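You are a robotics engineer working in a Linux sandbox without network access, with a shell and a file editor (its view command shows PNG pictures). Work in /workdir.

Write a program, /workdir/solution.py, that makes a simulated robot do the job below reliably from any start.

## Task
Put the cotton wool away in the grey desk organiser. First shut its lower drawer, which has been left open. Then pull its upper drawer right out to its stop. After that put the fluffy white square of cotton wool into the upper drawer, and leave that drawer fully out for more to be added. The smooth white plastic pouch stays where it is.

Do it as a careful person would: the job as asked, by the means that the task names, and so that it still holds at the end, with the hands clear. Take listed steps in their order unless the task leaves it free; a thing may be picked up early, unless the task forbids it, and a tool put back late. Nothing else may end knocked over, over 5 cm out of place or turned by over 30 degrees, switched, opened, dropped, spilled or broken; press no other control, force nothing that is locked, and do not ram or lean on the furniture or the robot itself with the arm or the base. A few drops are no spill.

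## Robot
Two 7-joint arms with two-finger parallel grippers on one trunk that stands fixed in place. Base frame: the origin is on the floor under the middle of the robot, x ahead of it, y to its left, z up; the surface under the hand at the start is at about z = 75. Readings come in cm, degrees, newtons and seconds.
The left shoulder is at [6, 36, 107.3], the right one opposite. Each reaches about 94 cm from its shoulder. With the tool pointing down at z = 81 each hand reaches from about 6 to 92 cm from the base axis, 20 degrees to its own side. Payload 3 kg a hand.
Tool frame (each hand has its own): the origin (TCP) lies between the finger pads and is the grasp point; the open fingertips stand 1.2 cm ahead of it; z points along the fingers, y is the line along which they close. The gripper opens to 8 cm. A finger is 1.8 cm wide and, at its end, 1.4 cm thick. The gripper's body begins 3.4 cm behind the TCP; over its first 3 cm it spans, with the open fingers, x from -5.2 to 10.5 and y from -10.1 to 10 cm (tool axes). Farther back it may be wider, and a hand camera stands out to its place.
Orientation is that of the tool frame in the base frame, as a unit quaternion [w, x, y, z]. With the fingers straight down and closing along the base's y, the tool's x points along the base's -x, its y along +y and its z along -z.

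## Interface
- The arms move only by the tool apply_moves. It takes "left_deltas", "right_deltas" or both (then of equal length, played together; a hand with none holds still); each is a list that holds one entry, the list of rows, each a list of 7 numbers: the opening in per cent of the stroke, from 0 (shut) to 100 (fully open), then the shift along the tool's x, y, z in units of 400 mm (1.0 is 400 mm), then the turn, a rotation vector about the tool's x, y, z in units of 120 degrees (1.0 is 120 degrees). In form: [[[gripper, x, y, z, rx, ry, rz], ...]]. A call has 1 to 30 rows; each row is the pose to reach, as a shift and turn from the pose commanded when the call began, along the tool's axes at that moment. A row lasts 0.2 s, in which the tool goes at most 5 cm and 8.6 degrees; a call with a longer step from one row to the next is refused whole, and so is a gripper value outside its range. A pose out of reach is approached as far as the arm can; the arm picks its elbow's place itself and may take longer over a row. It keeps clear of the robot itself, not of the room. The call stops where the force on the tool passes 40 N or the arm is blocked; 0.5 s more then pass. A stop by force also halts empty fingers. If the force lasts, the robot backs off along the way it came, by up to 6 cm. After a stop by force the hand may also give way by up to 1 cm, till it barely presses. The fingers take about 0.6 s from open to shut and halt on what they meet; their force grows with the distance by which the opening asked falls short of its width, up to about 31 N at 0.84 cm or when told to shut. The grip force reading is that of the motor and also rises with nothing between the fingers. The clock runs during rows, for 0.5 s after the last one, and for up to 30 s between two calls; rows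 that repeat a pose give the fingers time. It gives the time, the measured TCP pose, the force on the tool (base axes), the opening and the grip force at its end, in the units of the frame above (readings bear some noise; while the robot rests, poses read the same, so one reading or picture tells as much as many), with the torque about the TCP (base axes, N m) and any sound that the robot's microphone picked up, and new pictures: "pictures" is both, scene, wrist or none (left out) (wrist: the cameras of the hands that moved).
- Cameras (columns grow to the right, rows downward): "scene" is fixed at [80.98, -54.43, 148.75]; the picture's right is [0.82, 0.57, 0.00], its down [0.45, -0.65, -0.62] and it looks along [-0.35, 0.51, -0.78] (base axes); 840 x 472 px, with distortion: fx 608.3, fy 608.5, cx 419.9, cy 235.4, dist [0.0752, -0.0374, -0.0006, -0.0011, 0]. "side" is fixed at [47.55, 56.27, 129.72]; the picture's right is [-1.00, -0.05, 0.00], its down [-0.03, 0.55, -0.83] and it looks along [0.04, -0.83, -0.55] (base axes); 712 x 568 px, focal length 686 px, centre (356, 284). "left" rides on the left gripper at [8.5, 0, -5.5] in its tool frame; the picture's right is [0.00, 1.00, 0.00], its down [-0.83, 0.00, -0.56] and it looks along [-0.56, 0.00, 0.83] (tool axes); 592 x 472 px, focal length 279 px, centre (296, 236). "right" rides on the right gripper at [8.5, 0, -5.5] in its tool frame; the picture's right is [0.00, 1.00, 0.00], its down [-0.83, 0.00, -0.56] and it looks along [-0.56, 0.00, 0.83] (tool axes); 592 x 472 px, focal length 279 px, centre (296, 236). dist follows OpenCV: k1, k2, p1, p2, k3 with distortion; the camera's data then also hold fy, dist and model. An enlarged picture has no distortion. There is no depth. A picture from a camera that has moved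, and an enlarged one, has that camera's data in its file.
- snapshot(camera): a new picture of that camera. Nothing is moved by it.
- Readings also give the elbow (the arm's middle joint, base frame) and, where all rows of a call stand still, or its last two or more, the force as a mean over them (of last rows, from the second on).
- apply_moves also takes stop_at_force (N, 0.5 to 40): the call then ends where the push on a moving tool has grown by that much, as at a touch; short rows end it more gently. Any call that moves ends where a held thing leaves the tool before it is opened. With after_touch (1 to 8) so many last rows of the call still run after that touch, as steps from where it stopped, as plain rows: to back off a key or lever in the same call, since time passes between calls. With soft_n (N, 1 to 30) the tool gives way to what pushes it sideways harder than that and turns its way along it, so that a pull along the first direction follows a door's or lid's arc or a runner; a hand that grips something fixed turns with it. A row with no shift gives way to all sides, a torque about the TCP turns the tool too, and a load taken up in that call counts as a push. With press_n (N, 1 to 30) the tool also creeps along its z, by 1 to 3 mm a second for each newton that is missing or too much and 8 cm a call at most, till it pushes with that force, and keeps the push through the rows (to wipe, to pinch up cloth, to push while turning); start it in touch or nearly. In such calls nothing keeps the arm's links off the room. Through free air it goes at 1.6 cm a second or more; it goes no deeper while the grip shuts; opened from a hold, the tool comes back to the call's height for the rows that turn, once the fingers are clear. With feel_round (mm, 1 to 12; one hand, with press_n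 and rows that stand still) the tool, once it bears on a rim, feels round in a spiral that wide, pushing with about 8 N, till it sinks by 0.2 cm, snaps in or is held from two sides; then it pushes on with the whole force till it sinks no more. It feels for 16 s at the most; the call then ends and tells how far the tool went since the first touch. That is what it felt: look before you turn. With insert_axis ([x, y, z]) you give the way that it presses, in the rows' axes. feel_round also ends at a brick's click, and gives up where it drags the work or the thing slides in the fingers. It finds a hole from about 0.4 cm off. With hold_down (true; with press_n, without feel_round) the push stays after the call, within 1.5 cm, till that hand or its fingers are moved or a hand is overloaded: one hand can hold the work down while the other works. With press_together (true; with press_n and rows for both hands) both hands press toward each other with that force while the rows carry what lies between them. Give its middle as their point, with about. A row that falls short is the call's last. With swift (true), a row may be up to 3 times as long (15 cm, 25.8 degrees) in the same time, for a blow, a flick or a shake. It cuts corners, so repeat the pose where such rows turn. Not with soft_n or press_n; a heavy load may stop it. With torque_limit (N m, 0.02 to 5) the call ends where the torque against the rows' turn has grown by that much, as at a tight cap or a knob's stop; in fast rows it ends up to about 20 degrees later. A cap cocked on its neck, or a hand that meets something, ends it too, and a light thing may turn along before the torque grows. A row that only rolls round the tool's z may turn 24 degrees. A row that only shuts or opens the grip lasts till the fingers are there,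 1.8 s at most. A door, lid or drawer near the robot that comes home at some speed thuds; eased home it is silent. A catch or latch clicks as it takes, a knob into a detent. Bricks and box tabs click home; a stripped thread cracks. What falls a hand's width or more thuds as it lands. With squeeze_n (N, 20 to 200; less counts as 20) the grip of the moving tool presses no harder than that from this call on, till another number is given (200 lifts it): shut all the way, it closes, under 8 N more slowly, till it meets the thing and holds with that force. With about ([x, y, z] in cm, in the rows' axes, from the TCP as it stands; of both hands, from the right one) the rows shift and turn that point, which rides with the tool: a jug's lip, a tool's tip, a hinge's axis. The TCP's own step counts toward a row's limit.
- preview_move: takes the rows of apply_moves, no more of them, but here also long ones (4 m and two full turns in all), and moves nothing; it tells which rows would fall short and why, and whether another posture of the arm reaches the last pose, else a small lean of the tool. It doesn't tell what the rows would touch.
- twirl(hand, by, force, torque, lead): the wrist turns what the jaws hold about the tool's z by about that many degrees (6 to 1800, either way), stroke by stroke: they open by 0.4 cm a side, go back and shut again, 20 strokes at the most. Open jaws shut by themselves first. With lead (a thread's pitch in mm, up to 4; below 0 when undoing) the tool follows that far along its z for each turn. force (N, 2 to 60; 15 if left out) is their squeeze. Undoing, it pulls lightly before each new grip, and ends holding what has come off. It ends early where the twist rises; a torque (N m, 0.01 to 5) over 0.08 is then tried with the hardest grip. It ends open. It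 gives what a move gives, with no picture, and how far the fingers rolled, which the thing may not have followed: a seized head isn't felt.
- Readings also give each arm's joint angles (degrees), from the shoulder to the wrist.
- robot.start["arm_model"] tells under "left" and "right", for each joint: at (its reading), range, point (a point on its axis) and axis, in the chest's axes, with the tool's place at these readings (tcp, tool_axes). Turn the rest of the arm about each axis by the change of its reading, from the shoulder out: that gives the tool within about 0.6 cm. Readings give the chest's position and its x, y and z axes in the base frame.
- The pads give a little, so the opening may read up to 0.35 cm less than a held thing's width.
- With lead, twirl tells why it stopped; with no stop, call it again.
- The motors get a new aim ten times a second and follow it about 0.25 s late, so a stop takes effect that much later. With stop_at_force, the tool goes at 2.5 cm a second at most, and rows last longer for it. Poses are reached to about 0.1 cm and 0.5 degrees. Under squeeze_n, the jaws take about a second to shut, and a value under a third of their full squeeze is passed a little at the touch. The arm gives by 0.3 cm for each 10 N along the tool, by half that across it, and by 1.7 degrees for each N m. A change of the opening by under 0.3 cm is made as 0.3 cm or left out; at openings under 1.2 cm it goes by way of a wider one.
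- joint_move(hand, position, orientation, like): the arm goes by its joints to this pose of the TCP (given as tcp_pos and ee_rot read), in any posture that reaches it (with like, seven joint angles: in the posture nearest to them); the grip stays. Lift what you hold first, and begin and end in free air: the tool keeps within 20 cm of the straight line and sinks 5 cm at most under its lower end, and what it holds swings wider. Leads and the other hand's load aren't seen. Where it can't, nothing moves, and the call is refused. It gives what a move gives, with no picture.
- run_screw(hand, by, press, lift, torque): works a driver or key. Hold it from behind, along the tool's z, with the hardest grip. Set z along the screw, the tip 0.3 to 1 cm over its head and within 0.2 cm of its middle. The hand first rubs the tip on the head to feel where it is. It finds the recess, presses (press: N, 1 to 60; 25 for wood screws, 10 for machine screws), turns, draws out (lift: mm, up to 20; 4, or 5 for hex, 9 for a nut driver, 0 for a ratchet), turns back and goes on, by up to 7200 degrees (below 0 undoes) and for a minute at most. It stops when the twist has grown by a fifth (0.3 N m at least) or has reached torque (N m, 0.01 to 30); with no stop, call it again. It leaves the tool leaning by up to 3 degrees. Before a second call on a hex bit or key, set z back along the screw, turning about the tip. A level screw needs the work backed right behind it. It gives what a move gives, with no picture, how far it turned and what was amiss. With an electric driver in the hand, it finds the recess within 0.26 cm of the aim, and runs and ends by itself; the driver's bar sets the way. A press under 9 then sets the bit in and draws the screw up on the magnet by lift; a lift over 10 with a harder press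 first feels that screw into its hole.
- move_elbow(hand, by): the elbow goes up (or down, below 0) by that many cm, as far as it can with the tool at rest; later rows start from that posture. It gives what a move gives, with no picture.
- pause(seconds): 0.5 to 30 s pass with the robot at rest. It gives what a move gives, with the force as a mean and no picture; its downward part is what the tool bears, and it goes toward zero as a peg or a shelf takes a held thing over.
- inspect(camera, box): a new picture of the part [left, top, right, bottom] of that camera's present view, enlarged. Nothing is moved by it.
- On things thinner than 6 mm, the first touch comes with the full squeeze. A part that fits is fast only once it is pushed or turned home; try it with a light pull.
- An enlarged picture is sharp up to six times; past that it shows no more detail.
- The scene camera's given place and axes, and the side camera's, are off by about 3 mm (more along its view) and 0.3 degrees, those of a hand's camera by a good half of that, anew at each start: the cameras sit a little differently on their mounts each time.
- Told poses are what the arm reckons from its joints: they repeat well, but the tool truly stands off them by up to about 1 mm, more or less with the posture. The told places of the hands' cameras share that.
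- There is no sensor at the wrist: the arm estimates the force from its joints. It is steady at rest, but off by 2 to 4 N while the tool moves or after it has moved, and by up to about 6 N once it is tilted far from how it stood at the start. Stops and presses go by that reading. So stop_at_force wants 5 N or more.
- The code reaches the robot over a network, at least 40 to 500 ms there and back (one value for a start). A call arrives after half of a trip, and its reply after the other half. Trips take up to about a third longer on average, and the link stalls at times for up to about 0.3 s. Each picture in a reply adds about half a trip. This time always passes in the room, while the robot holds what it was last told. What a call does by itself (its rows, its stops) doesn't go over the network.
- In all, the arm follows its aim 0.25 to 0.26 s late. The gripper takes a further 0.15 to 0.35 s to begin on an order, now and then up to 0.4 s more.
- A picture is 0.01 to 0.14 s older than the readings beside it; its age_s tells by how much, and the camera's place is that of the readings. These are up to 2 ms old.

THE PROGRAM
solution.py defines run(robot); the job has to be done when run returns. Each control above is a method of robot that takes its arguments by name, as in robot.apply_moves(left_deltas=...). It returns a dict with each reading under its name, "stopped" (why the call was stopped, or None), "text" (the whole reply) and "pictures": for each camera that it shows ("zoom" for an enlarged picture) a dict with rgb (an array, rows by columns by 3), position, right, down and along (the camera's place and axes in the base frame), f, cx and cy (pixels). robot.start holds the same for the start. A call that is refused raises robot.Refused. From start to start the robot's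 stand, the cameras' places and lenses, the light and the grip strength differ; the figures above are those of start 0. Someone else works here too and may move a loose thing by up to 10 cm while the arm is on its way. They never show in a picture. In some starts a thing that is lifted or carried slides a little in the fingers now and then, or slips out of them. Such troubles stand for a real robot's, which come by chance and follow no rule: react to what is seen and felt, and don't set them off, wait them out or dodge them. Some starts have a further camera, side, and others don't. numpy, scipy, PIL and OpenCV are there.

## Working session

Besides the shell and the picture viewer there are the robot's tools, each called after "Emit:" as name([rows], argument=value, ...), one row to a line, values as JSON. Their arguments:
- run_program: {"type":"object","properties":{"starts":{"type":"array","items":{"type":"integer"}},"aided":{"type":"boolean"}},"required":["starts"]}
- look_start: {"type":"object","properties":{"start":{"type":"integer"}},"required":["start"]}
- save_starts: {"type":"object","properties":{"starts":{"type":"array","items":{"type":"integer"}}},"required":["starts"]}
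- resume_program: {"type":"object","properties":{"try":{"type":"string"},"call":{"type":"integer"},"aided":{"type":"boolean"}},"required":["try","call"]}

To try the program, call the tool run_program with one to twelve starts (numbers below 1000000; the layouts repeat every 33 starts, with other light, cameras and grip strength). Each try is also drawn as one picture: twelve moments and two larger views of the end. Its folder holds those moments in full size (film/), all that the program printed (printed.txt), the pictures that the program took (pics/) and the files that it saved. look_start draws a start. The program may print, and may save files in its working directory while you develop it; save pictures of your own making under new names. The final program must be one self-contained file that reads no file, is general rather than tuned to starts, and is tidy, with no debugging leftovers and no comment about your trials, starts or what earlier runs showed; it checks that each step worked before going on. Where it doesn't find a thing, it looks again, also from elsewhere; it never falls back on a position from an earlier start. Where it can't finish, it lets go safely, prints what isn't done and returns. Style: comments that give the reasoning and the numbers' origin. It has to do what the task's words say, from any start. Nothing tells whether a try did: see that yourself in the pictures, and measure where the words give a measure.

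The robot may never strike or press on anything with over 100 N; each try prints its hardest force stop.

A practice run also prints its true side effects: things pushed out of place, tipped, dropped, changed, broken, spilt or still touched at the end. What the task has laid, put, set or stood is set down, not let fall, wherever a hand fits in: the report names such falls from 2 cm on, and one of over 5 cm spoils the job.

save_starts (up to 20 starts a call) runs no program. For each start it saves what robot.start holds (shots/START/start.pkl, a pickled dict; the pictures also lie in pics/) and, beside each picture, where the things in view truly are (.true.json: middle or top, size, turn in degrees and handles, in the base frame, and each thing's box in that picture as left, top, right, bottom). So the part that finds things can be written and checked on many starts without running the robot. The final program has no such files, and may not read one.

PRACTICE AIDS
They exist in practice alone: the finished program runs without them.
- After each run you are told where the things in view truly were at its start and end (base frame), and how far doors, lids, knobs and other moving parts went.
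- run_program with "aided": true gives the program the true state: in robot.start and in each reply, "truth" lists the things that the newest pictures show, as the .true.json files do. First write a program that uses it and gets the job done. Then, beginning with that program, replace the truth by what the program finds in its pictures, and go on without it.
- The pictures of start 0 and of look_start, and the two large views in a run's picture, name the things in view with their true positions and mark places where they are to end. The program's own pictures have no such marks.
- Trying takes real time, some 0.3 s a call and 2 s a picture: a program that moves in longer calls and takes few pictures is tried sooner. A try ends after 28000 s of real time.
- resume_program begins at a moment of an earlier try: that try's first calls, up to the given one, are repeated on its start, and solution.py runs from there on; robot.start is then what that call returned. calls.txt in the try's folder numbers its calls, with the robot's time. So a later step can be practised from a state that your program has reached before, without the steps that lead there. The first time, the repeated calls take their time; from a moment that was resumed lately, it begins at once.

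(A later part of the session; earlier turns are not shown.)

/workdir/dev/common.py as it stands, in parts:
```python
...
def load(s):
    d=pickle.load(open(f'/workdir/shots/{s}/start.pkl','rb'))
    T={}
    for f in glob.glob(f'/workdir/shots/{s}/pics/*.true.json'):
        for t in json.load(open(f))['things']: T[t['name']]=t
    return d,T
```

View /workdir/dev/m_scene0.png

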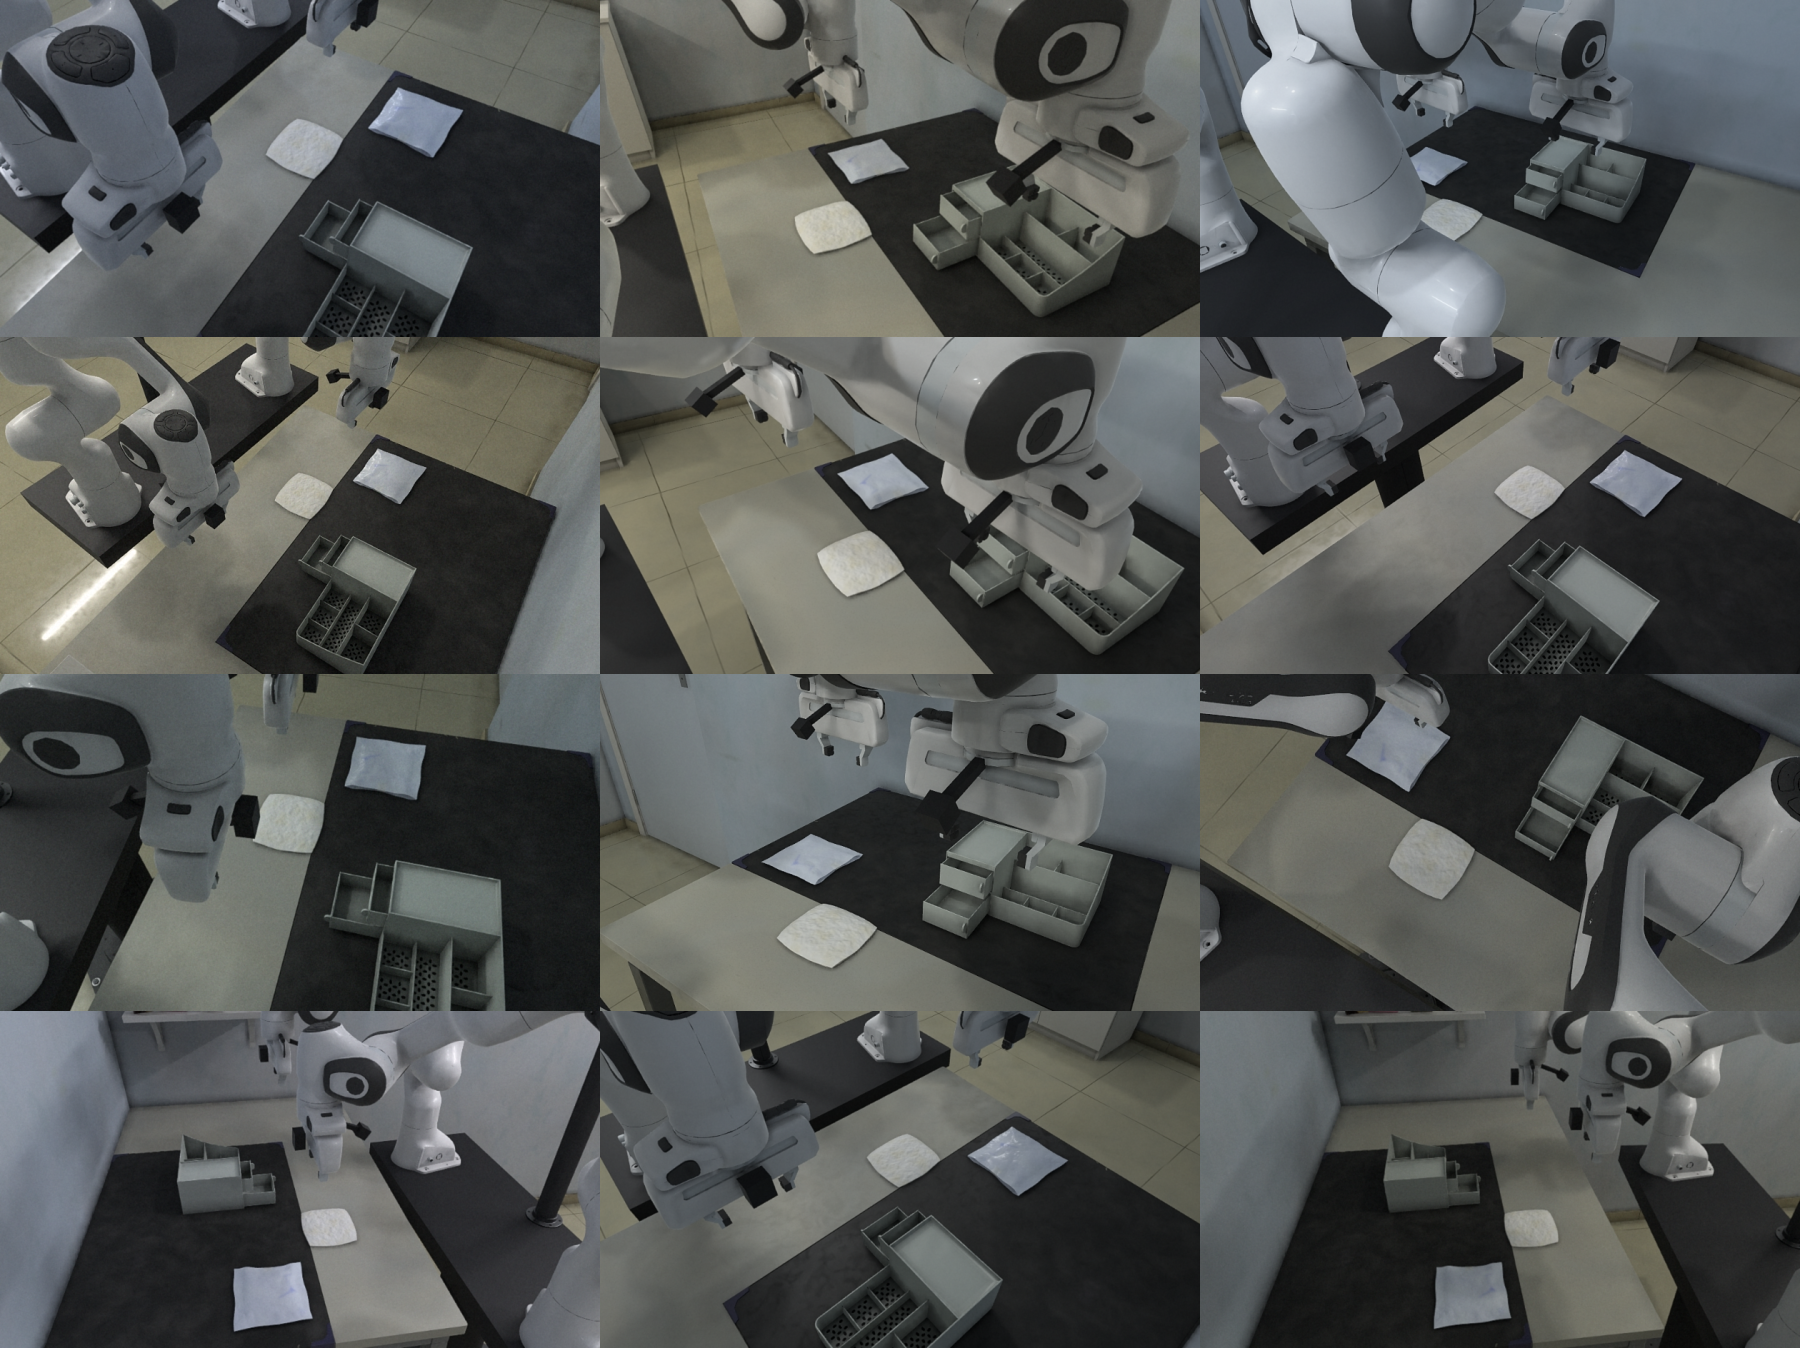

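View /workdir/dev/m_right0.png

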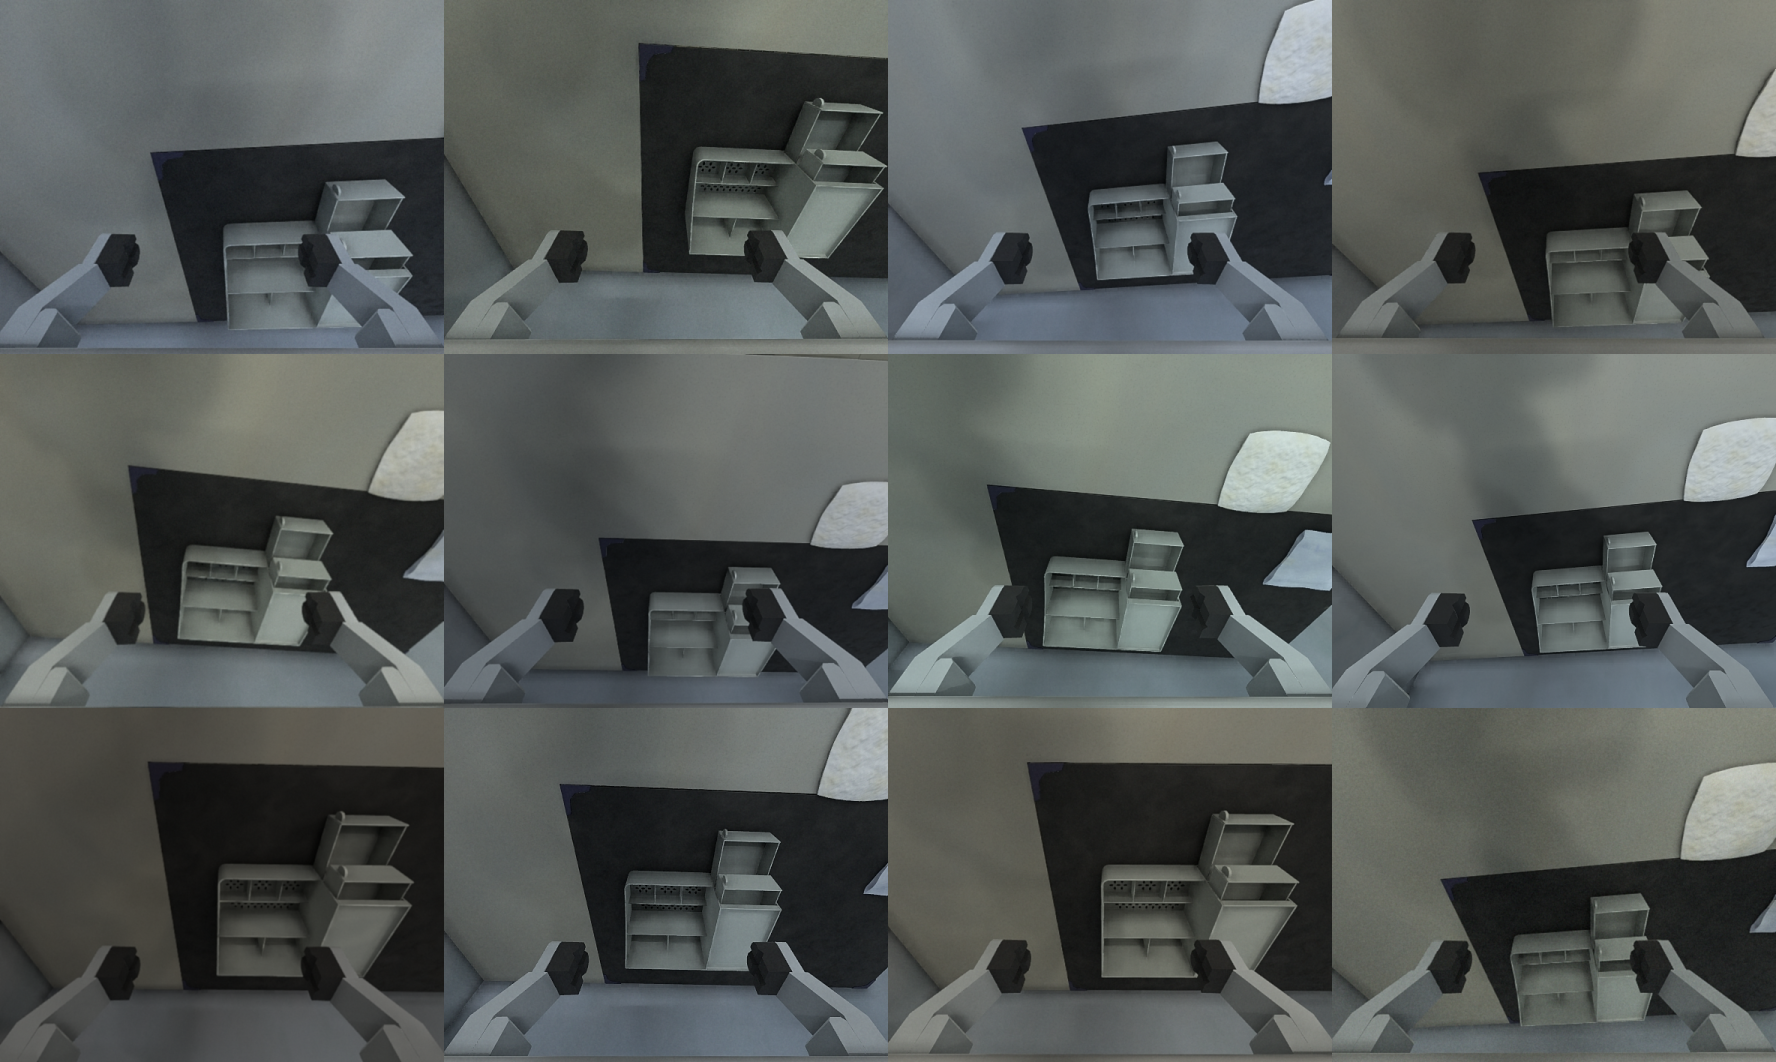

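View /workdir/dev/m_left1.png

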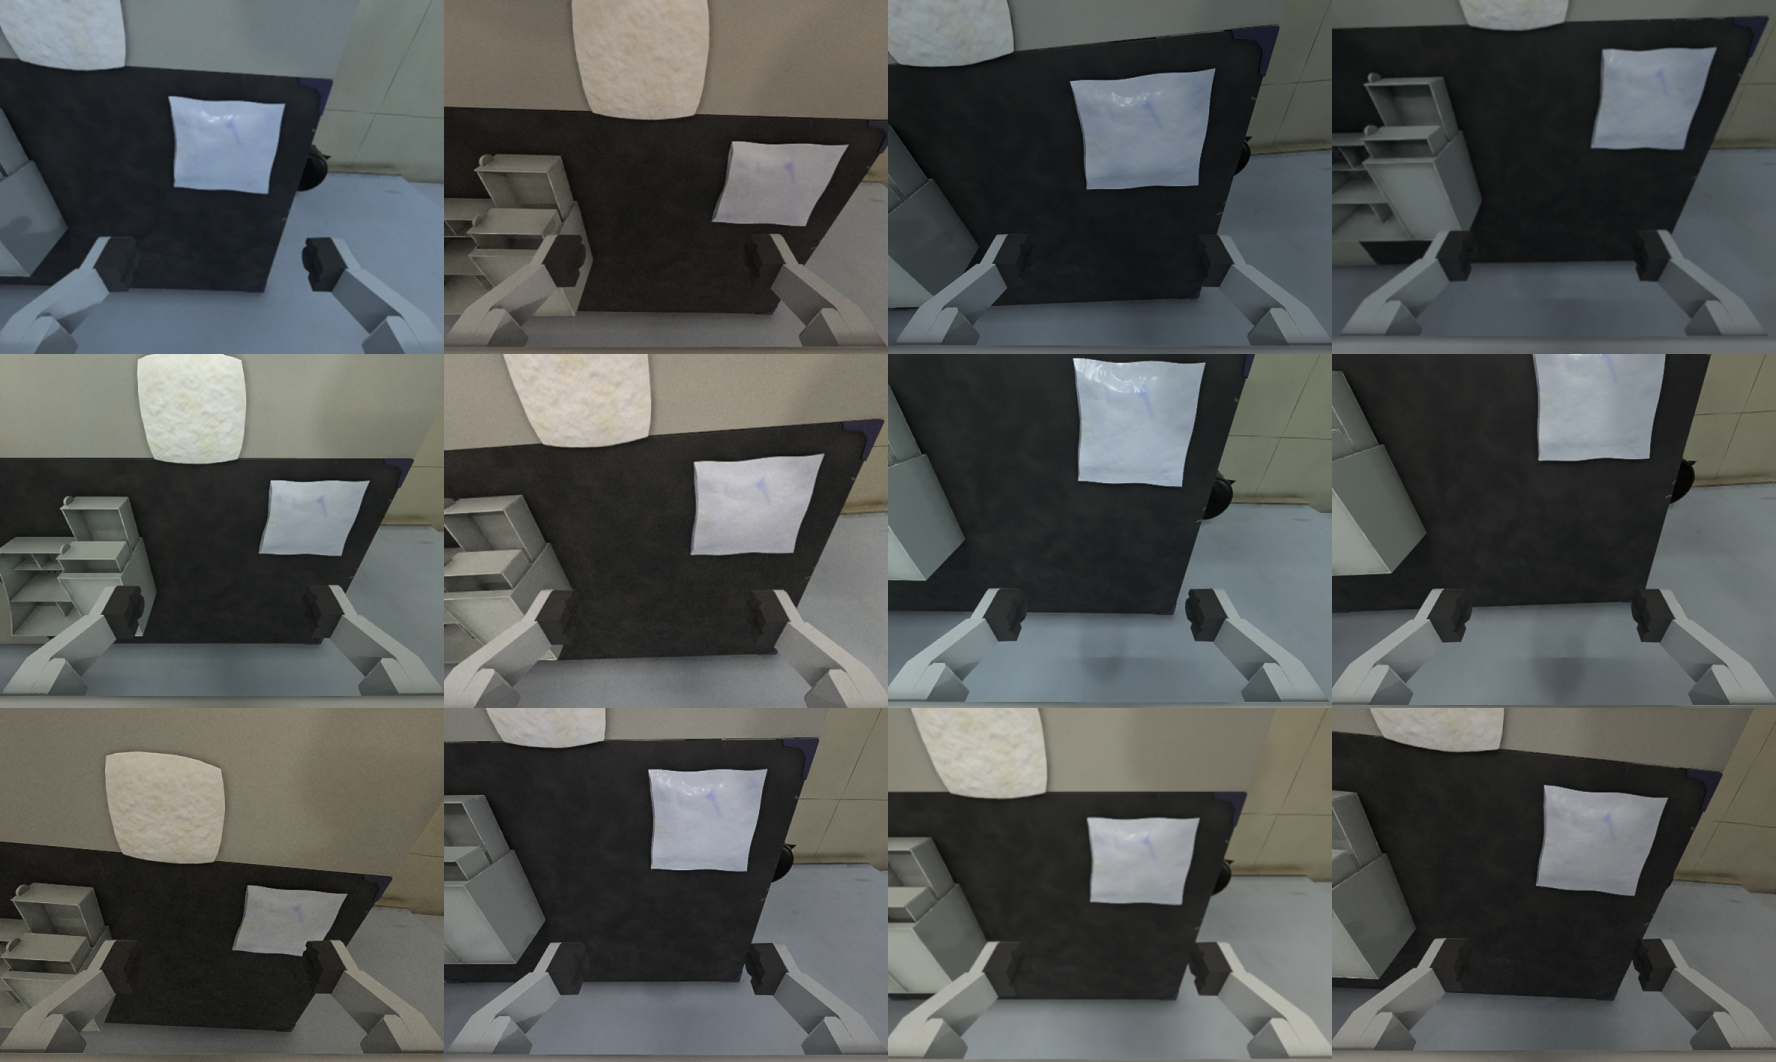

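```bash
cd /workdir; cat > dev/lib0.py <<'E'
import numpy as np, pickle, cv2
from scipy.spatial.transform import Rotation as Rot
DOWN=np.diag([-1.,1,-1])
def Rz(a): return Rot.from_euler('z',a,degrees=True).as_matrix()
def Ry(a): return Rot.from_euler('y',a,degrees=True).as_matrix()
def Rx(a): return Rot.from_euler('x',a,degrees=True).as_matrix()
def att(yaw=0,lean=0): return Rz(yaw)@Ry(-lean)@DOWN
class Arm:
    def __init__(s,robot,side):
        s.robot=robot;s.side=side;s.r=robot.start;s.grip=min(100,s.r[side+'_finger_gap']/8*100)
    @property
    def p(s): return np.array(s.r[s.side+'_tcp_pos'])
    @property
    def R(s):
        w,x,y,z=s.r[s.side+'_ee_rot'];return Rot.from_quat([x,y,z,w]).as_matrix()
    @property
    def F(s): return np.array(s.r[s.side+'_contact_force'])
    @property
    def gap(s): return s.r[s.side+'_finger_gap']
    def go(s,p=None,R=None,grip=None,step=4.,hold=0,tag='',n=1,**kw):
        p0,R0=s.p,s.R
        p=p0 if p is None else np.array(p,float);R=R0 if R is None else R
        g0=s.grip
        if grip is not None:s.grip=grip
        d=R0.T@(p-p0);w=np.degrees(Rot.from_matrix(R0.T@R).as_rotvec())
        ramp=n>1
        n=int(max(n,np.ceil(np.linalg.norm(d)/step),np.ceil(np.linalg.norm(w)/8)));n=min(n,30-hold)
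        rows=[[float(g0+(s.grip-g0)*k/n if ramp else s.grip),*map(float,d*k/n/40),*map(float,w*k/n/120)] for k in range(1,n+1)]
        rows+=[rows[-1]]*hold
        s.r=s.robot.apply_moves(**{s.side+'_deltas':[rows]},**kw)
        print(tag,s.side,'t',s.r['t'],'want',p.round(2),'at',s.p,'F',s.F,'gap',s.gap,s.r[s.side+'_grip_force'],'stop',s.r['stopped'],[l for l in s.r['text'].split('\n') if not l.startswith(('left_','right_','chest','t:'))])
        return s.r
def T(r): return {t['name']:t for t in r['truth']}
SH=[]
def keep(r,name=None):
    for c,p in r['pictures'].items(): SH.append(dict(p,cam=c,truth=r.get('truth'),name=name))
    pickle.dump(SH,open('shots.pkl','wb'))
def project(c,P):
    d=np.array(P,float)-c['position'];z=d@c['along']
    return np.stack([c['cx']+c['f']*(d@c['right'])/z,c['cy']+c['f']*(d@c['down'])/z],-1)
def zoom(robot,cam,c,P,w):
    u,v=project(c,P);h,W=c['rgb'].shape[:2];hh=w*h/W
    u=np.clip(u,w/2,W-w/2);v=np.clip(v,hh/2,h-hh/2)
    r=robot.inspect(camera=cam,box=[int(u-w/2),int(v-hh/2),int(u+w/2),int(v+hh/2)]);keep(r);return r
E
cat > dev/e1.py <<'E'
def run(robot):
    A=Arm(robot,'right');t=T(robot.start);print(t)
    yaw=t['desk organiser']['yaw']+90
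    h=np.array(t['upper organiser drawer']['handles'][0])
    R=Rz(yaw)
    for off,y,l in [((14,2,22),0,-25),((0,0,18),0,0),((-10,0,12),0,30),((0,-14,12),50,10),((0,18,12),-60,10)]:
        r=A.go(h+R@off,att(yaw+y,l),hold=1);r=robot.snapshot(camera='right');keep(r)
        zoom(robot,'right',r['pictures']['right'],h,200)
    zoom(robot,'side',robot.start['pictures']['side'],h,240)
E
cat dev/lib0.py dev/e1.py > solution.py
```

```text
(no output)
```

Emit:
run_program(starts=[0], aided=true)

```text
start 0: the program ran to its end; ended at 18 s after 16 calls; force stops 0; side effects: none; picture: runs/003_start0/film.png
truly, at the start (base frame, cm): lower organiser drawer middle [67.3, -17.6, 76.7], slid to 9.0 (shut 0.0, open 13.0); upper organiser drawer middle [73.3, -17.3, 81.7], slid to 3.0 (shut 0.0, open 13.0); cotton wool middle [45.7, -1.8, 75.5], its own corners [[39.3, 4.3, 75.2], [40.0, -8.7, 75.3], [52.3, -8.1, 75.2], [51.5, 5.1, 75.2]], 100% lying open; upper organiser drawer inside top [73.4, -17.3, 80.6], turned -87.0 degrees; clear tape middle [62.5, 12.6, 75.9]; white plastic pouch middle [62.2, 19.2, 75.6]; desk organiser middle [77.1, -25.2, 80.5], turned -87.0 degrees
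truly, at the end (base frame, cm): lower organiser drawer middle [67.3, -17.6, 76.7], slid to 9.0 (shut 0.0, open 13.0); upper organiser drawer middle [73.3, -17.3, 81.7], slid to 3.0 (shut 0.0, open 13.0); cotton wool middle [45.7, -1.8, 75.5], its own corners [[39.3, 4.3, 75.2], [40.0, -8.7, 75.3], [52.3, -8.1, 75.2], [51.5, 5.1, 75.2]], 100% lying open; upper organiser drawer inside top [73.4, -17.3, 80.6], turned -87.0 degrees; clear tape middle [62.5, 12.6, 75.9]; desk organiser middle [77.1, -25.2, 80.5], turned -87.0 degrees; white plastic pouch middle [62.2, 19.2, 75.6]
truly, parts that move: lower organiser drawer slides from 0 (shut) to 130 (open) mm: 90 at the start, 90 to 90 on the way, 90 at the end; upper organiser drawer slides from 0 (shut) to 130 (open) mm: 30 at the start, 30 to 30 on the way, 30 at the end
lower organiser drawer', 'centre': [67.3, -17.6, 76.7], 'handles': [[58.9, -22.2, 77.9]], 'moves': 'slides', 'axis': [-1.0, -0.06, 0.0], 'now': 9.0, 'shut_open': [0.0, 13.0]}, 'upper organiser drawer': {'name': 'upper organiser drawer', 'centre': [73.3, -17.3, 81.7], 'handles': [[64.9, -21.9, 82.9]], 'moves': 'slides', 'axis': [-1.0, -0.06, 0.0], 'now': 3.0, 'shut_open': [0.0, 13.0]}, 'cotton wool': {'name': 'cotton wool', 'centre': [45.7, -1.8, 75.5], 'corners': [[52.3, -8.1, 75.2], [51.5, 5.1, 75.2], [39.3, 4.3, 75.2], [40.0, -8.7, 75.3]], 'top_z': 75.7, 'own_corners': [[39.3, 4.3, 75.2], [40.0, -8.7, 75.3], [52.3, -8.1, 75.2], [51.5, 5.1, 75.2]], 'lies_open': 1.0}, 'upper organiser drawer inside': {'name': 'upper organiser drawer inside', 'top': [73.4, -17.3, 80.6], 'size': [8.7, 15.6], 'yaw': -87.0}, 'clear tape': {'name': 'clear tape', 'centre': [62.5, 12.6, 75.9], 'corners': [[63.4, 13.5, 76.2], [61.5, 13.5, 76.2], [61.6, 11.7, 75.6], [63.5,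 11.6, 75.6]], 'top_z': 76.2}, 'white plastic pouch': {'name': 'white plastic pouch', 'centre': [62.2, 19.2, 75.6], 'corners': [[69.9, 11.5, 75.6], [69.5, 28.2, 75.6], [54.3, 26.9, 75.6], [55.0, 11.0, 75.7]], 'top_z': 76.5}, 'desk organiser': {'name': 'desk organiser', 'centre': [77.1, -25.2, 80.5], 'size': [26.4, 16.7, 11.0], 'yaw': -87.0, 'tilt': 0, 'foot_top_z': [75.0, 86.0]}}
 right t 3.1 want [ 78.78 -19.17 104.9 ] at [ 74.6  -21.88 103.8 ] F [ 0.9 -0.5  0.7] gap 8.01 0.0 stop None ['right hand out of reach, approached as far as the arm can: row 9 (row 9: the arm is stretched; short by 1.4 cm and 1.0 degrees)', "right joints allow a turn about the tool's z of: [110.0, -220.0]"]
 right t 5.7 want [ 64.9 -21.9 100.9] at [ 64.9  -21.93 100.93] F [ 1.3 -0.1 -0.9] gap 8.01 0.1 stop None ["right joints allow a turn about the tool's z of: [110.0, -250.0]"]
 right t 8.1 want [ 54.91 -22.42  94.9 ] at [ 54.85 -22.43  94.89] F [ 0.  -1.5  1. ] gap 8.01 0.0 stop None ["right joints allow a turn about the tool's z of: [60.0, -260.0]"]
 right t 11.1 want [ 65.63 -35.88  94.9 ] at [ 65.7  -35.83  94.86] F [ 0.5 -0.1 -0.3] gap 8.01 0.1 stop None ["right joints allow a turn about the tool's z of: [190.0, -190.0]"]
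 right t 17.4 want [63.96 -3.92 94.9 ] at [64.04 -6.14 94.97] F [ 0.4 -1.  -0.7] gap 8.01 0.1 stop None ['right hand out of reach, approached as far as the arm can: row 14 (row 14: the arm would meet the other arm; short by 2.3 cm and 8.0 degrees)', "right joints allow a turn about the tool's z of: [0.0, -320.0]"]
```

```bash
cd /workdir; ls runs/003_start0 runs/003_start0/pics; cat > dev/mont.py <<'E'
import sys,pickle,cv2,numpy as np
S=pickle.load(open(sys.argv[1]+'/shots.pkl','rb'))
idx=eval(sys.argv[2]) if len(sys.argv)>2 else range(len(S))
n=int(sys.argv[3]) if len(sys.argv)>3 else 3
W=int(sys.argv[4]) if len(sys.argv)>4 else 592;H=W*472//592
t=[]
for i in idx:
    im=S[i]['rgb'];k=min(W/im.shape[1],H/im.shape[0]);im=cv2.resize(im,None,fx=k,fy=k,interpolation=cv2.INTER_AREA)
    o=np.zeros((H,W,3),np.uint8);o[:im.shape[0],:im.shape[1]]=im[:H,:W]
    cv2.putText(o,f"{i} {S[i].get('name') or ''}",(5,20),0,.6,(255,255,0),2);t.append(o)
while len(t)%n:t.append(t[0]*0)
cv2.imwrite('/workdir/dev/m.png',np.vstack([np.hstack(t[i:i+n]) for i in range(0,len(t),n)])[...,::-1])
print([(i,s['cam'],s['rgb'].shape[:2]) for i,s in enumerate(S)])
E
python3 dev/mont.py runs/003_start0 "[0,2,3,4,5,6,7,8,10]"
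```

```text
runs/003_start0:
calls.txt
film
film.png
pics
printed.txt
shots.pkl
solution.py

runs/003_start0/pics:
000_left.json
000_left.png
000_right.json
000_right.png
000_scene.json
000_scene.png
000_side.json
000_side.png
002_right.json
002_right.png
003_zoom.json
003_zoom.png
006_right.json
006_right.png
007_zoom.json
007_zoom.png
009_right.json
009_right.png
010_zoom.json
010_zoom.png
013_right.json
013_right.png
014_zoom.json
014_zoom.png
017_right.json
017_right.png
018_zoom.json
018_zoom.png
019_zoom.json
019_zoom.png
[(0, 'right', (472, 592)), (1, 'zoom', (472, 592)), (2, 'right', (472, 592)), (3, 'zoom', (472, 592)), (4, 'right', (472, 592)), (5, 'zoom', (472, 592)), (6, 'right', (472, 592)), (7, 'zoom', (472, 592)), (8, 'right', (472, 592)), (9, 'zoom', (472, 592)), (10, 'zoom', (568, 712))]
```

View /workdir/dev/m.png

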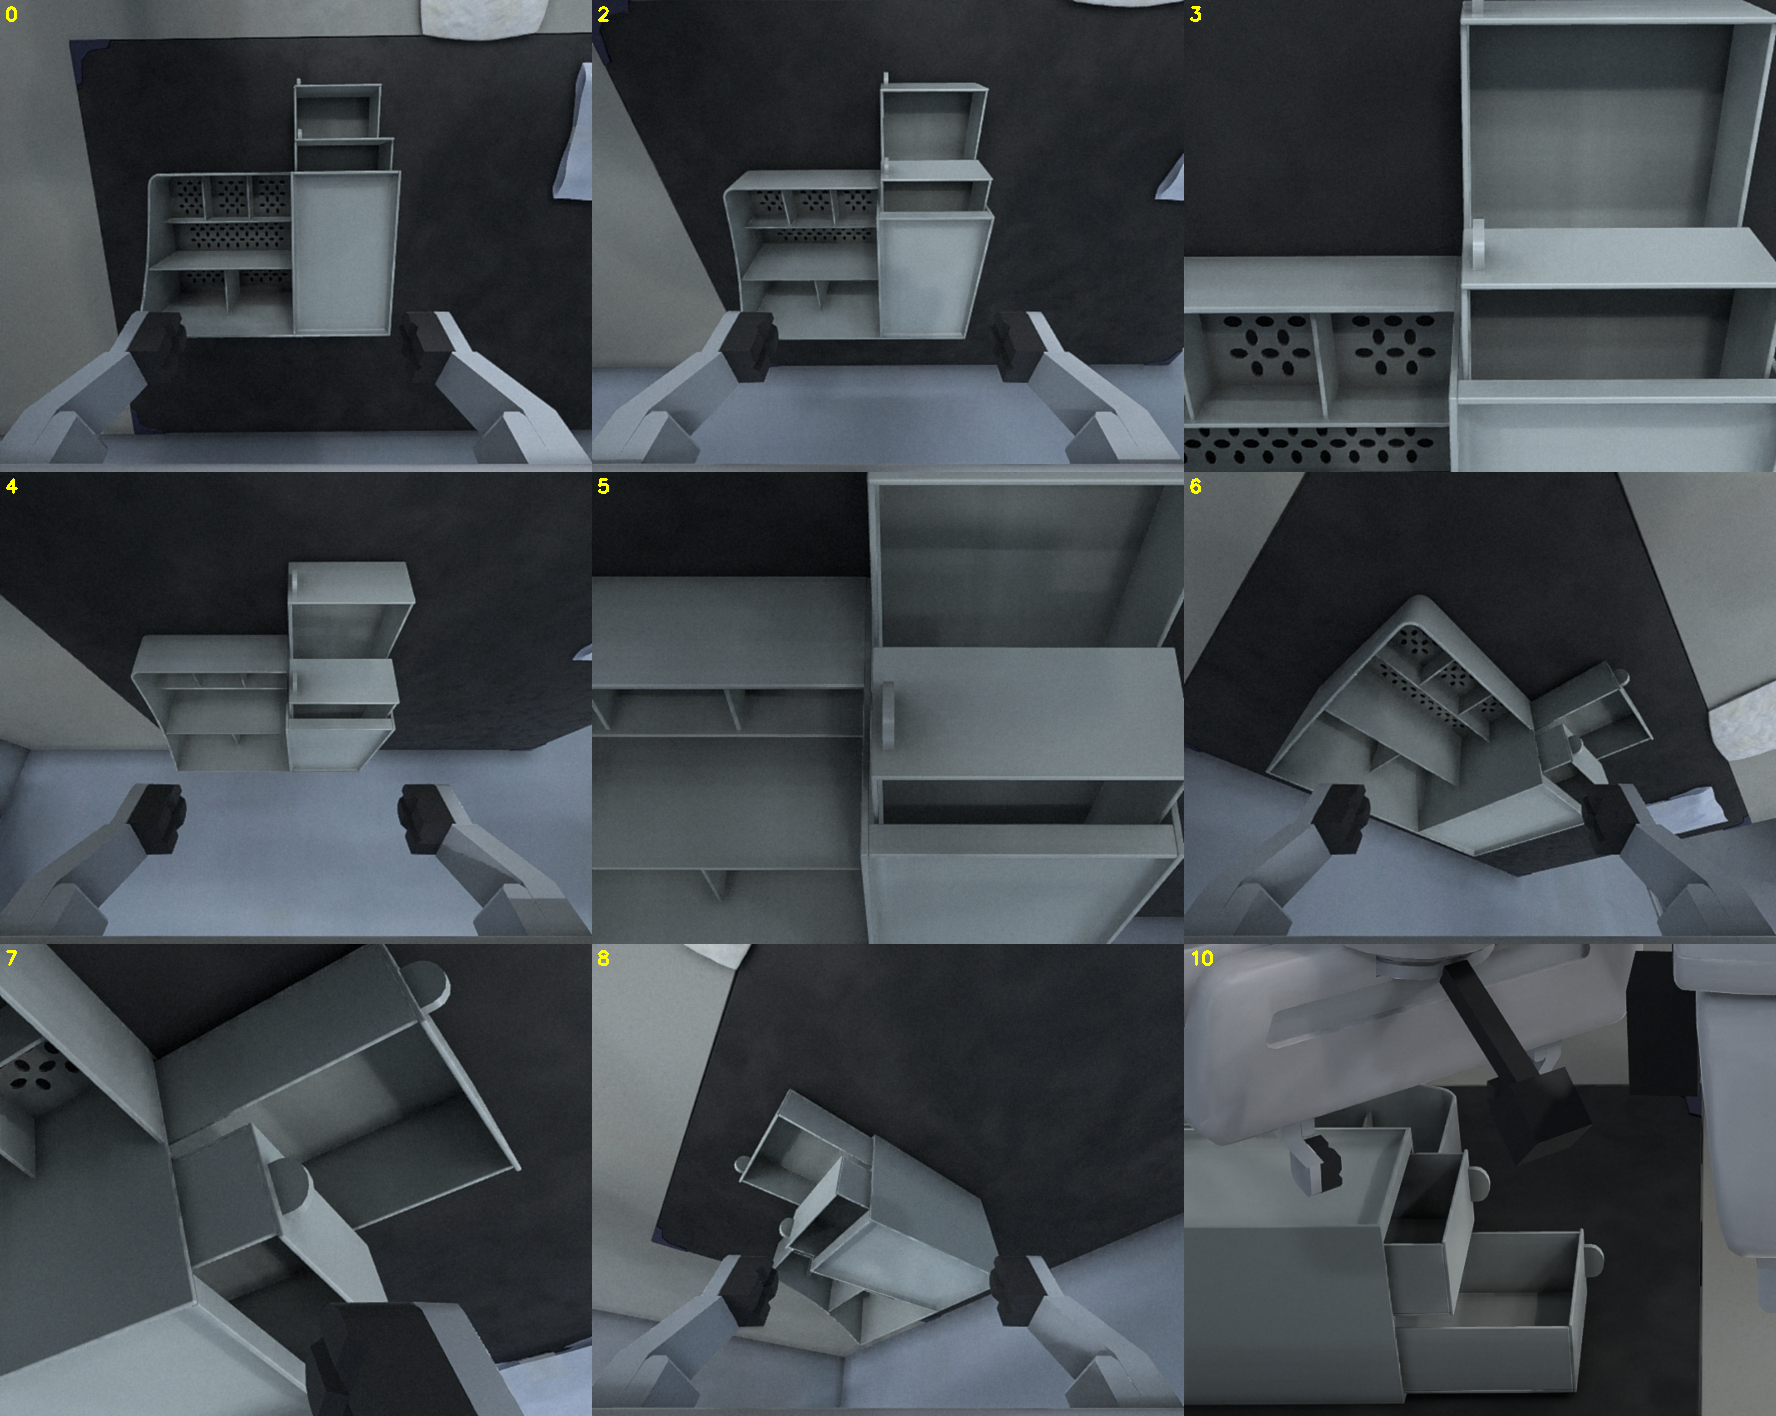

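```bash
cd /workdir; cat > dev/e2.py <<'E'
def run(robot):
    A=Arm(robot,'right');L=Arm(robot,'left');t=T(robot.start)
    ax=t['upper organiser drawer']['axis'];yaw=np.degrees(np.arctan2(-ax[1],-ax[0]))
    h=np.array(t['upper organiser drawer']['handles'][0])
    R=Rz(yaw)
    L.go([35,35,105])
    side=robot.start['pictures']['side']
    g=h+R@[-0.55,0,0.3]
    A.go(g+[0,0,6],att(yaw),grip=30)
    A.go(g,stop_at_force=8)
    A.go(grip=0,hold=2)
    zoom(robot,'side',side,h,240)
    for k in range(4):
        r=A.go(g+R@[-(3,6,9,11)[k],0,0],stop_at_force=20,pictures='scene' if k==3 else 'none');
    print(r.get('truth'))
    zoom(robot,'side',side,h,240)
    A.go(grip=30,hold=2)
    A.go(A.p+[0,0,10])
    c=np.array(t['cotton wool']['centre'])
    A.go([c[0],c[1],90],grip=70)
    A.go([c[0],c[1],78],grip=70)
    A.go([c[0],c[1],75.8],stop_at_force=6)
    keep(A.go(grip=0,hold=2,pictures='wrist'))
    zoom(robot,'side',side,A.p,240)
    keep(A.go(A.p+[0,0,18],step=2,pictures='wrist'))
    zoom(robot,'side',side,A.p,300)
    r=zoom(robot,'scene',robot.start['pictures']['scene'],A.p,300)
    print(r.get('truth'))
E
cat dev/lib0.py dev/e2.py > solution.py
```

```text
(no output)
```

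Emit:
run_program(starts=[0], aided=true)

```text
start 0: the program ran to its end; ended at 32 s after 20 calls; force stops 0; side effects: organiser was pushed out of place; cotton wool is still touched; picture: runs/004_start0/film.png
truly, at the start (base frame, cm): lower organiser drawer middle [67.3, -17.6, 76.7], slid to 9.0 (shut 0.0, open 13.0); upper organiser drawer middle [73.3, -17.3, 81.7], slid to 3.0 (shut 0.0, open 13.0); cotton wool middle [45.7, -1.8, 75.5], its own corners [[39.3, 4.3, 75.2], [40.0, -8.7, 75.3], [52.3, -8.1, 75.2], [51.5, 5.1, 75.2]], 100% lying open; upper organiser drawer inside top [73.4, -17.3, 80.6], turned -87.0 degrees; clear tape middle [62.5, 12.6, 75.9]; white plastic pouch middle [62.2, 19.2, 75.6]; desk organiser middle [77.1, -25.2, 80.5], turned -87.0 degrees
truly, at the end (base frame, cm): lower organiser drawer middle [56.5, -18.3, 76.7], slid to 9.0 (shut 0.0, open 13.0); upper organiser drawer middle [62.4, -18.0, 81.7], slid to 3.03 (shut 0.0, open 13.0); cotton wool middle [45.7, -1.8, 92.0], its own corners [[39.7, 0.3, 89.5], [40.3, -5.1, 89.3], [51.9, -3.9, 89.4], [51.2, 1.7, 89.4]], 34% lying open; upper organiser drawer inside top [62.5, -17.9, 80.6], turned -86.0 degrees; clear tape middle [62.5, 12.6, 75.9]; white plastic pouch middle [62.2, 19.2, 75.6]; desk organiser middle [66.3, -25.9, 80.5], turned -86.0 degrees
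truly, parts that move: lower organiser drawer slides from 0 (shut) to 130 (open) mm: 90 at the start, 90 to 90 on the way, 90 at the end; upper organiser drawer slides from 0 (shut) to 130 (open) mm: 30 at the start, 30 to 30.3 on the way, 30.3 at the end
] gap 2.39 0.0 stop None ["right joints allow a turn about the tool's z of: [100.0, -220.0]"]
 right t 21.8 want [45.7 -1.8 90. ] at [45.68 -1.78 90.02] F [ 0.7 -1.6 -1.9] gap 5.59 0.1 stop None ["right joints allow a turn about the tool's z of: [80.0, -280.0]"]
 right t 23.4 want [45.7 -1.8 78. ] at [45.76 -1.73 78.04] F [ 1.  -0.8  0.1] gap 5.59 0.0 stop None ["right joints allow a turn about the tool's z of: [120.0, -290.0]"]
 right t 25.0 want [45.7 -1.8 75.8] at [45.73 -1.7  76.89] F [ 0.4 -1.8  2.6] gap 5.59 0.0 stop stopped in row 1 (right hand): the force on the tool changed by as much as was asked; the commanded pose now lies on the row's line, as far along as the tool got ["right joints allow a turn about the tool's z of: [120.0, -290.0]", "stopped in row 1 (right hand): the force on the tool changed by as much as was asked; the commanded pose now lies on the row's line, as far along as the tool got"]
 right t 28.5 want [45.73 -1.7  76.89] at [45.69 -1.77 76.94] F [ 0.4 -0.8  3. ] gap 0.65 24.8 stop None ["right joints allow a turn about the tool's z of: [120.0, -290.0]"]
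 right t 31.3 want [45.69 -1.77 94.94] at [45.7  -1.8  94.81] F [ 0.7 -1.1 -1.7] gap 0.62 24.1 stop None ["right joints allow a turn about the tool's z of: [80.0, -250.0]"]
[{'name': 'lower organiser drawer', 'centre': [56.5, -18.3, 76.7], 'handles': [[48.1, -23.0, 77.9]], 'moves': 'slides', 'axis': [-1.0, -0.06, 0.0], 'now': 9.0, 'shut_open': [0.0, 13.0]}, {'name': 'upper organiser drawer', 'centre': [62.4, -18.0, 81.7], 'handles': [[54.0, -22.6, 82.9]], 'moves': 'slides', 'axis': [-1.0, -0.06, 0.0], 'now': 3.03, 'shut_open': [0.0, 13.0]}, {'name': 'cotton wool', 'centre': [45.7, -1.8, 92.0], 'corners': [[52.2, -3.7, 91.1], [51.4, 1.6, 90.3], [39.3, 0.0, 91.9], [39.7, -4.8, 91.7]], 'top_z': 95.3, 'own_corners': [[39.7, 0.3, 89.5], [40.3, -5.1, 89.3], [51.9, -3.9, 89.4], [51.2, 1.6, 89.4]], 'lies_open': 0.34}, {'name': 'upper organiser drawer inside', 'top': [62.5, -17.9, 80.6], 'size': [8.7, 15.6], 'yaw': -86.0}, {'name': 'clear tape', 'centre': [62.5, 12.6, 75.9], 'corners': [[63.4, 13.5, 76.2], [61.5, 13.5, 76.2], [61.6, 11.7, 75.6], [63.5, 11.6, 75.6]], 'top_z': 76.2}, {'name': 'white plastic pouch', 'centre': [62.2, 19.2, 75.6], 'corners': [[69.9, 11.5, 75.6], [69.5, 28.2, 75.6], [54.3, 26.9, 75.6], [55.0, 11.0, 75.7]], 'top_z': 76.5}, {'name': 'desk organiser', 'centre': [66.3, -25.9, 80.5], 'size': [26.4, 16.7, 11.0], 'yaw': -86.0, 'tilt': 0, 'foot_top_z': [75.0, 86.0]}]
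```

```bash
cd /workdir; cut -c1-200 runs/004_start0/printed.txt; python3 dev/mont.py runs/004_start0 "[0,2,3,4,5,6]"
```

```text
 left t 2.4 want [ 35.  35. 105.] at [ 34.95  35.02 104.92] F [-0.4  0.8 -0.2] gap 8.01 0.1 stop None ["left joints allow a turn about the tool's z of: [260.0, -170.0]"]
 right t 4.5 want [ 64.35 -21.93  89.2 ] at [ 64.37 -21.88  89.23] F [-1.5 -2.  -0.4] gap 2.42 0.1 stop None ["right joints allow a turn about the tool's z of: [140.0, -250.0]"]
 right t 7.5 want [ 64.35 -21.93  83.2 ] at [ 64.3  -21.93  83.15] F [-0.9 -1.   0.8] gap 2.42 0.0 stop None ["right joints allow a turn about the tool's z of: [140.0, -250.0]"]
 right t 9.2 want [ 64.3  -21.93  83.15] at [ 64.29 -21.94  83.15] F [-1.  -1.2  0.7] gap 0.31 30.8 stop None ["right joints allow a turn about the tool's z of: [140.0, -250.0]"]
 right t 11.4 want [ 61.36 -22.11  83.2 ] at [ 61.36 -22.11  83.18] F [ 2.6 -1.1 -0.9] gap 0.31 31.1 stop None ["right joints allow a turn about the tool's z of: [150.0, -260.0]"]
 right t 13.3 want [ 58.36 -22.29  83.2 ] at [ 58.33 -22.33  83.17] F [2.2 0.2 0.3] gap 0.31 30.5 stop None ["right joints allow a turn about the tool's z of: [150.0, -260.0]"]
 right t 15.2 want [ 55.37 -22.47  83.2 ] at [ 55.43 -22.48  83.2 ] F [ 0.8 -0.5 -0.3] gap 0.31 30.5 stop None ["right joints allow a turn about the tool's z of: [150.0, -260.0]"]
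 right t 16.6 want [ 53.37 -22.59  83.2 ] at [ 53.4  -22.58  83.17] F [ 1.4 -0.3 -0.7] gap 0.31 31.2 stop None ["right joints allow a turn about the tool's z of: [150.0, -260.0]"]
[{'name': 'lower organiser drawer', 'centre': [56.5, -18.3, 76.7], 'handles': [[48.1, -22.9, 77.9]], 'moves': 'slides', 'axis': [-1.0, -0.06, 0.0], 'now': 9.0, 'shut_open': [0.0, 13.0]}, {'name': 'upp
 right t 18.7 want [ 53.4  -22.58  83.17] at [ 53.38 -22.59  83.27] F [ 1.4 -0.8 -1.4] gap 2.39 0.1 stop None ["right joints allow a turn about the tool's z of: [150.0, -260.0]"]
 right t 19.9 want [ 53.38 -22.59  93.27] at [ 53.33 -22.6   93.27] F [ 0.6 -1.2 -1.2] gap 2.39 0.0 stop None ["right joints allow a turn about the tool's z of: [100.0, -220.0]"]
 right t 21.8 want [45.7 -1.8 90. ] at [45.68 -1.78 90.02] F [ 0.7 -1.6 -1.9] gap 5.59 0.1 stop None ["right joints allow a turn about the tool's z of: [80.0, -280.0]"]
 right t 23.4 want [45.7 -1.8 78. ] at [45.76 -1.73 78.04] F [ 1.  -0.8  0.1] gap 5.59 0.0 stop None ["right joints allow a turn about the tool's z of: [120.0, -290.0]"]
 right t 25.0 want [45.7 -1.8 75.8] at [45.73 -1.7  76.89] F [ 0.4 -1.8  2.6] gap 5.59 0.0 stop stopped in row 1 (right hand): the force on the tool changed by as much as was asked; the commanded pose
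 right t 28.5 want [45.73 -1.7  76.89] at [45.69 -1.77 76.94] F [ 0.4 -0.8  3. ] gap 0.65 24.8 stop None ["right joints allow a turn about the tool's z of: [120.0, -290.0]"]
 right t 31.3 want [45.69 -1.77 94.94] at [45.7  -1.8  94.81] F [ 0.7 -1.1 -1.7] gap 0.62 24.1 stop None ["right joints allow a turn about the tool's z of: [80.0, -250.0]"]
[{'name': 'lower organiser drawer', 'centre': [56.5, -18.3, 76.7], 'handles': [[48.1, -23.0, 77.9]], 'moves': 'slides', 'axis': [-1.0, -0.06, 0.0], 'now': 9.0, 'shut_open': [0.0, 13.0]}, {'name': 'upp
[(0, 'zoom', (568, 712)), (1, 'zoom', (568, 712)), (2, 'right', (472, 592)), (3, 'zoom', (568, 712)), (4, 'right', (472, 592)), (5, 'zoom', (568, 712)), (6, 'zoom', (475, 840))]
```

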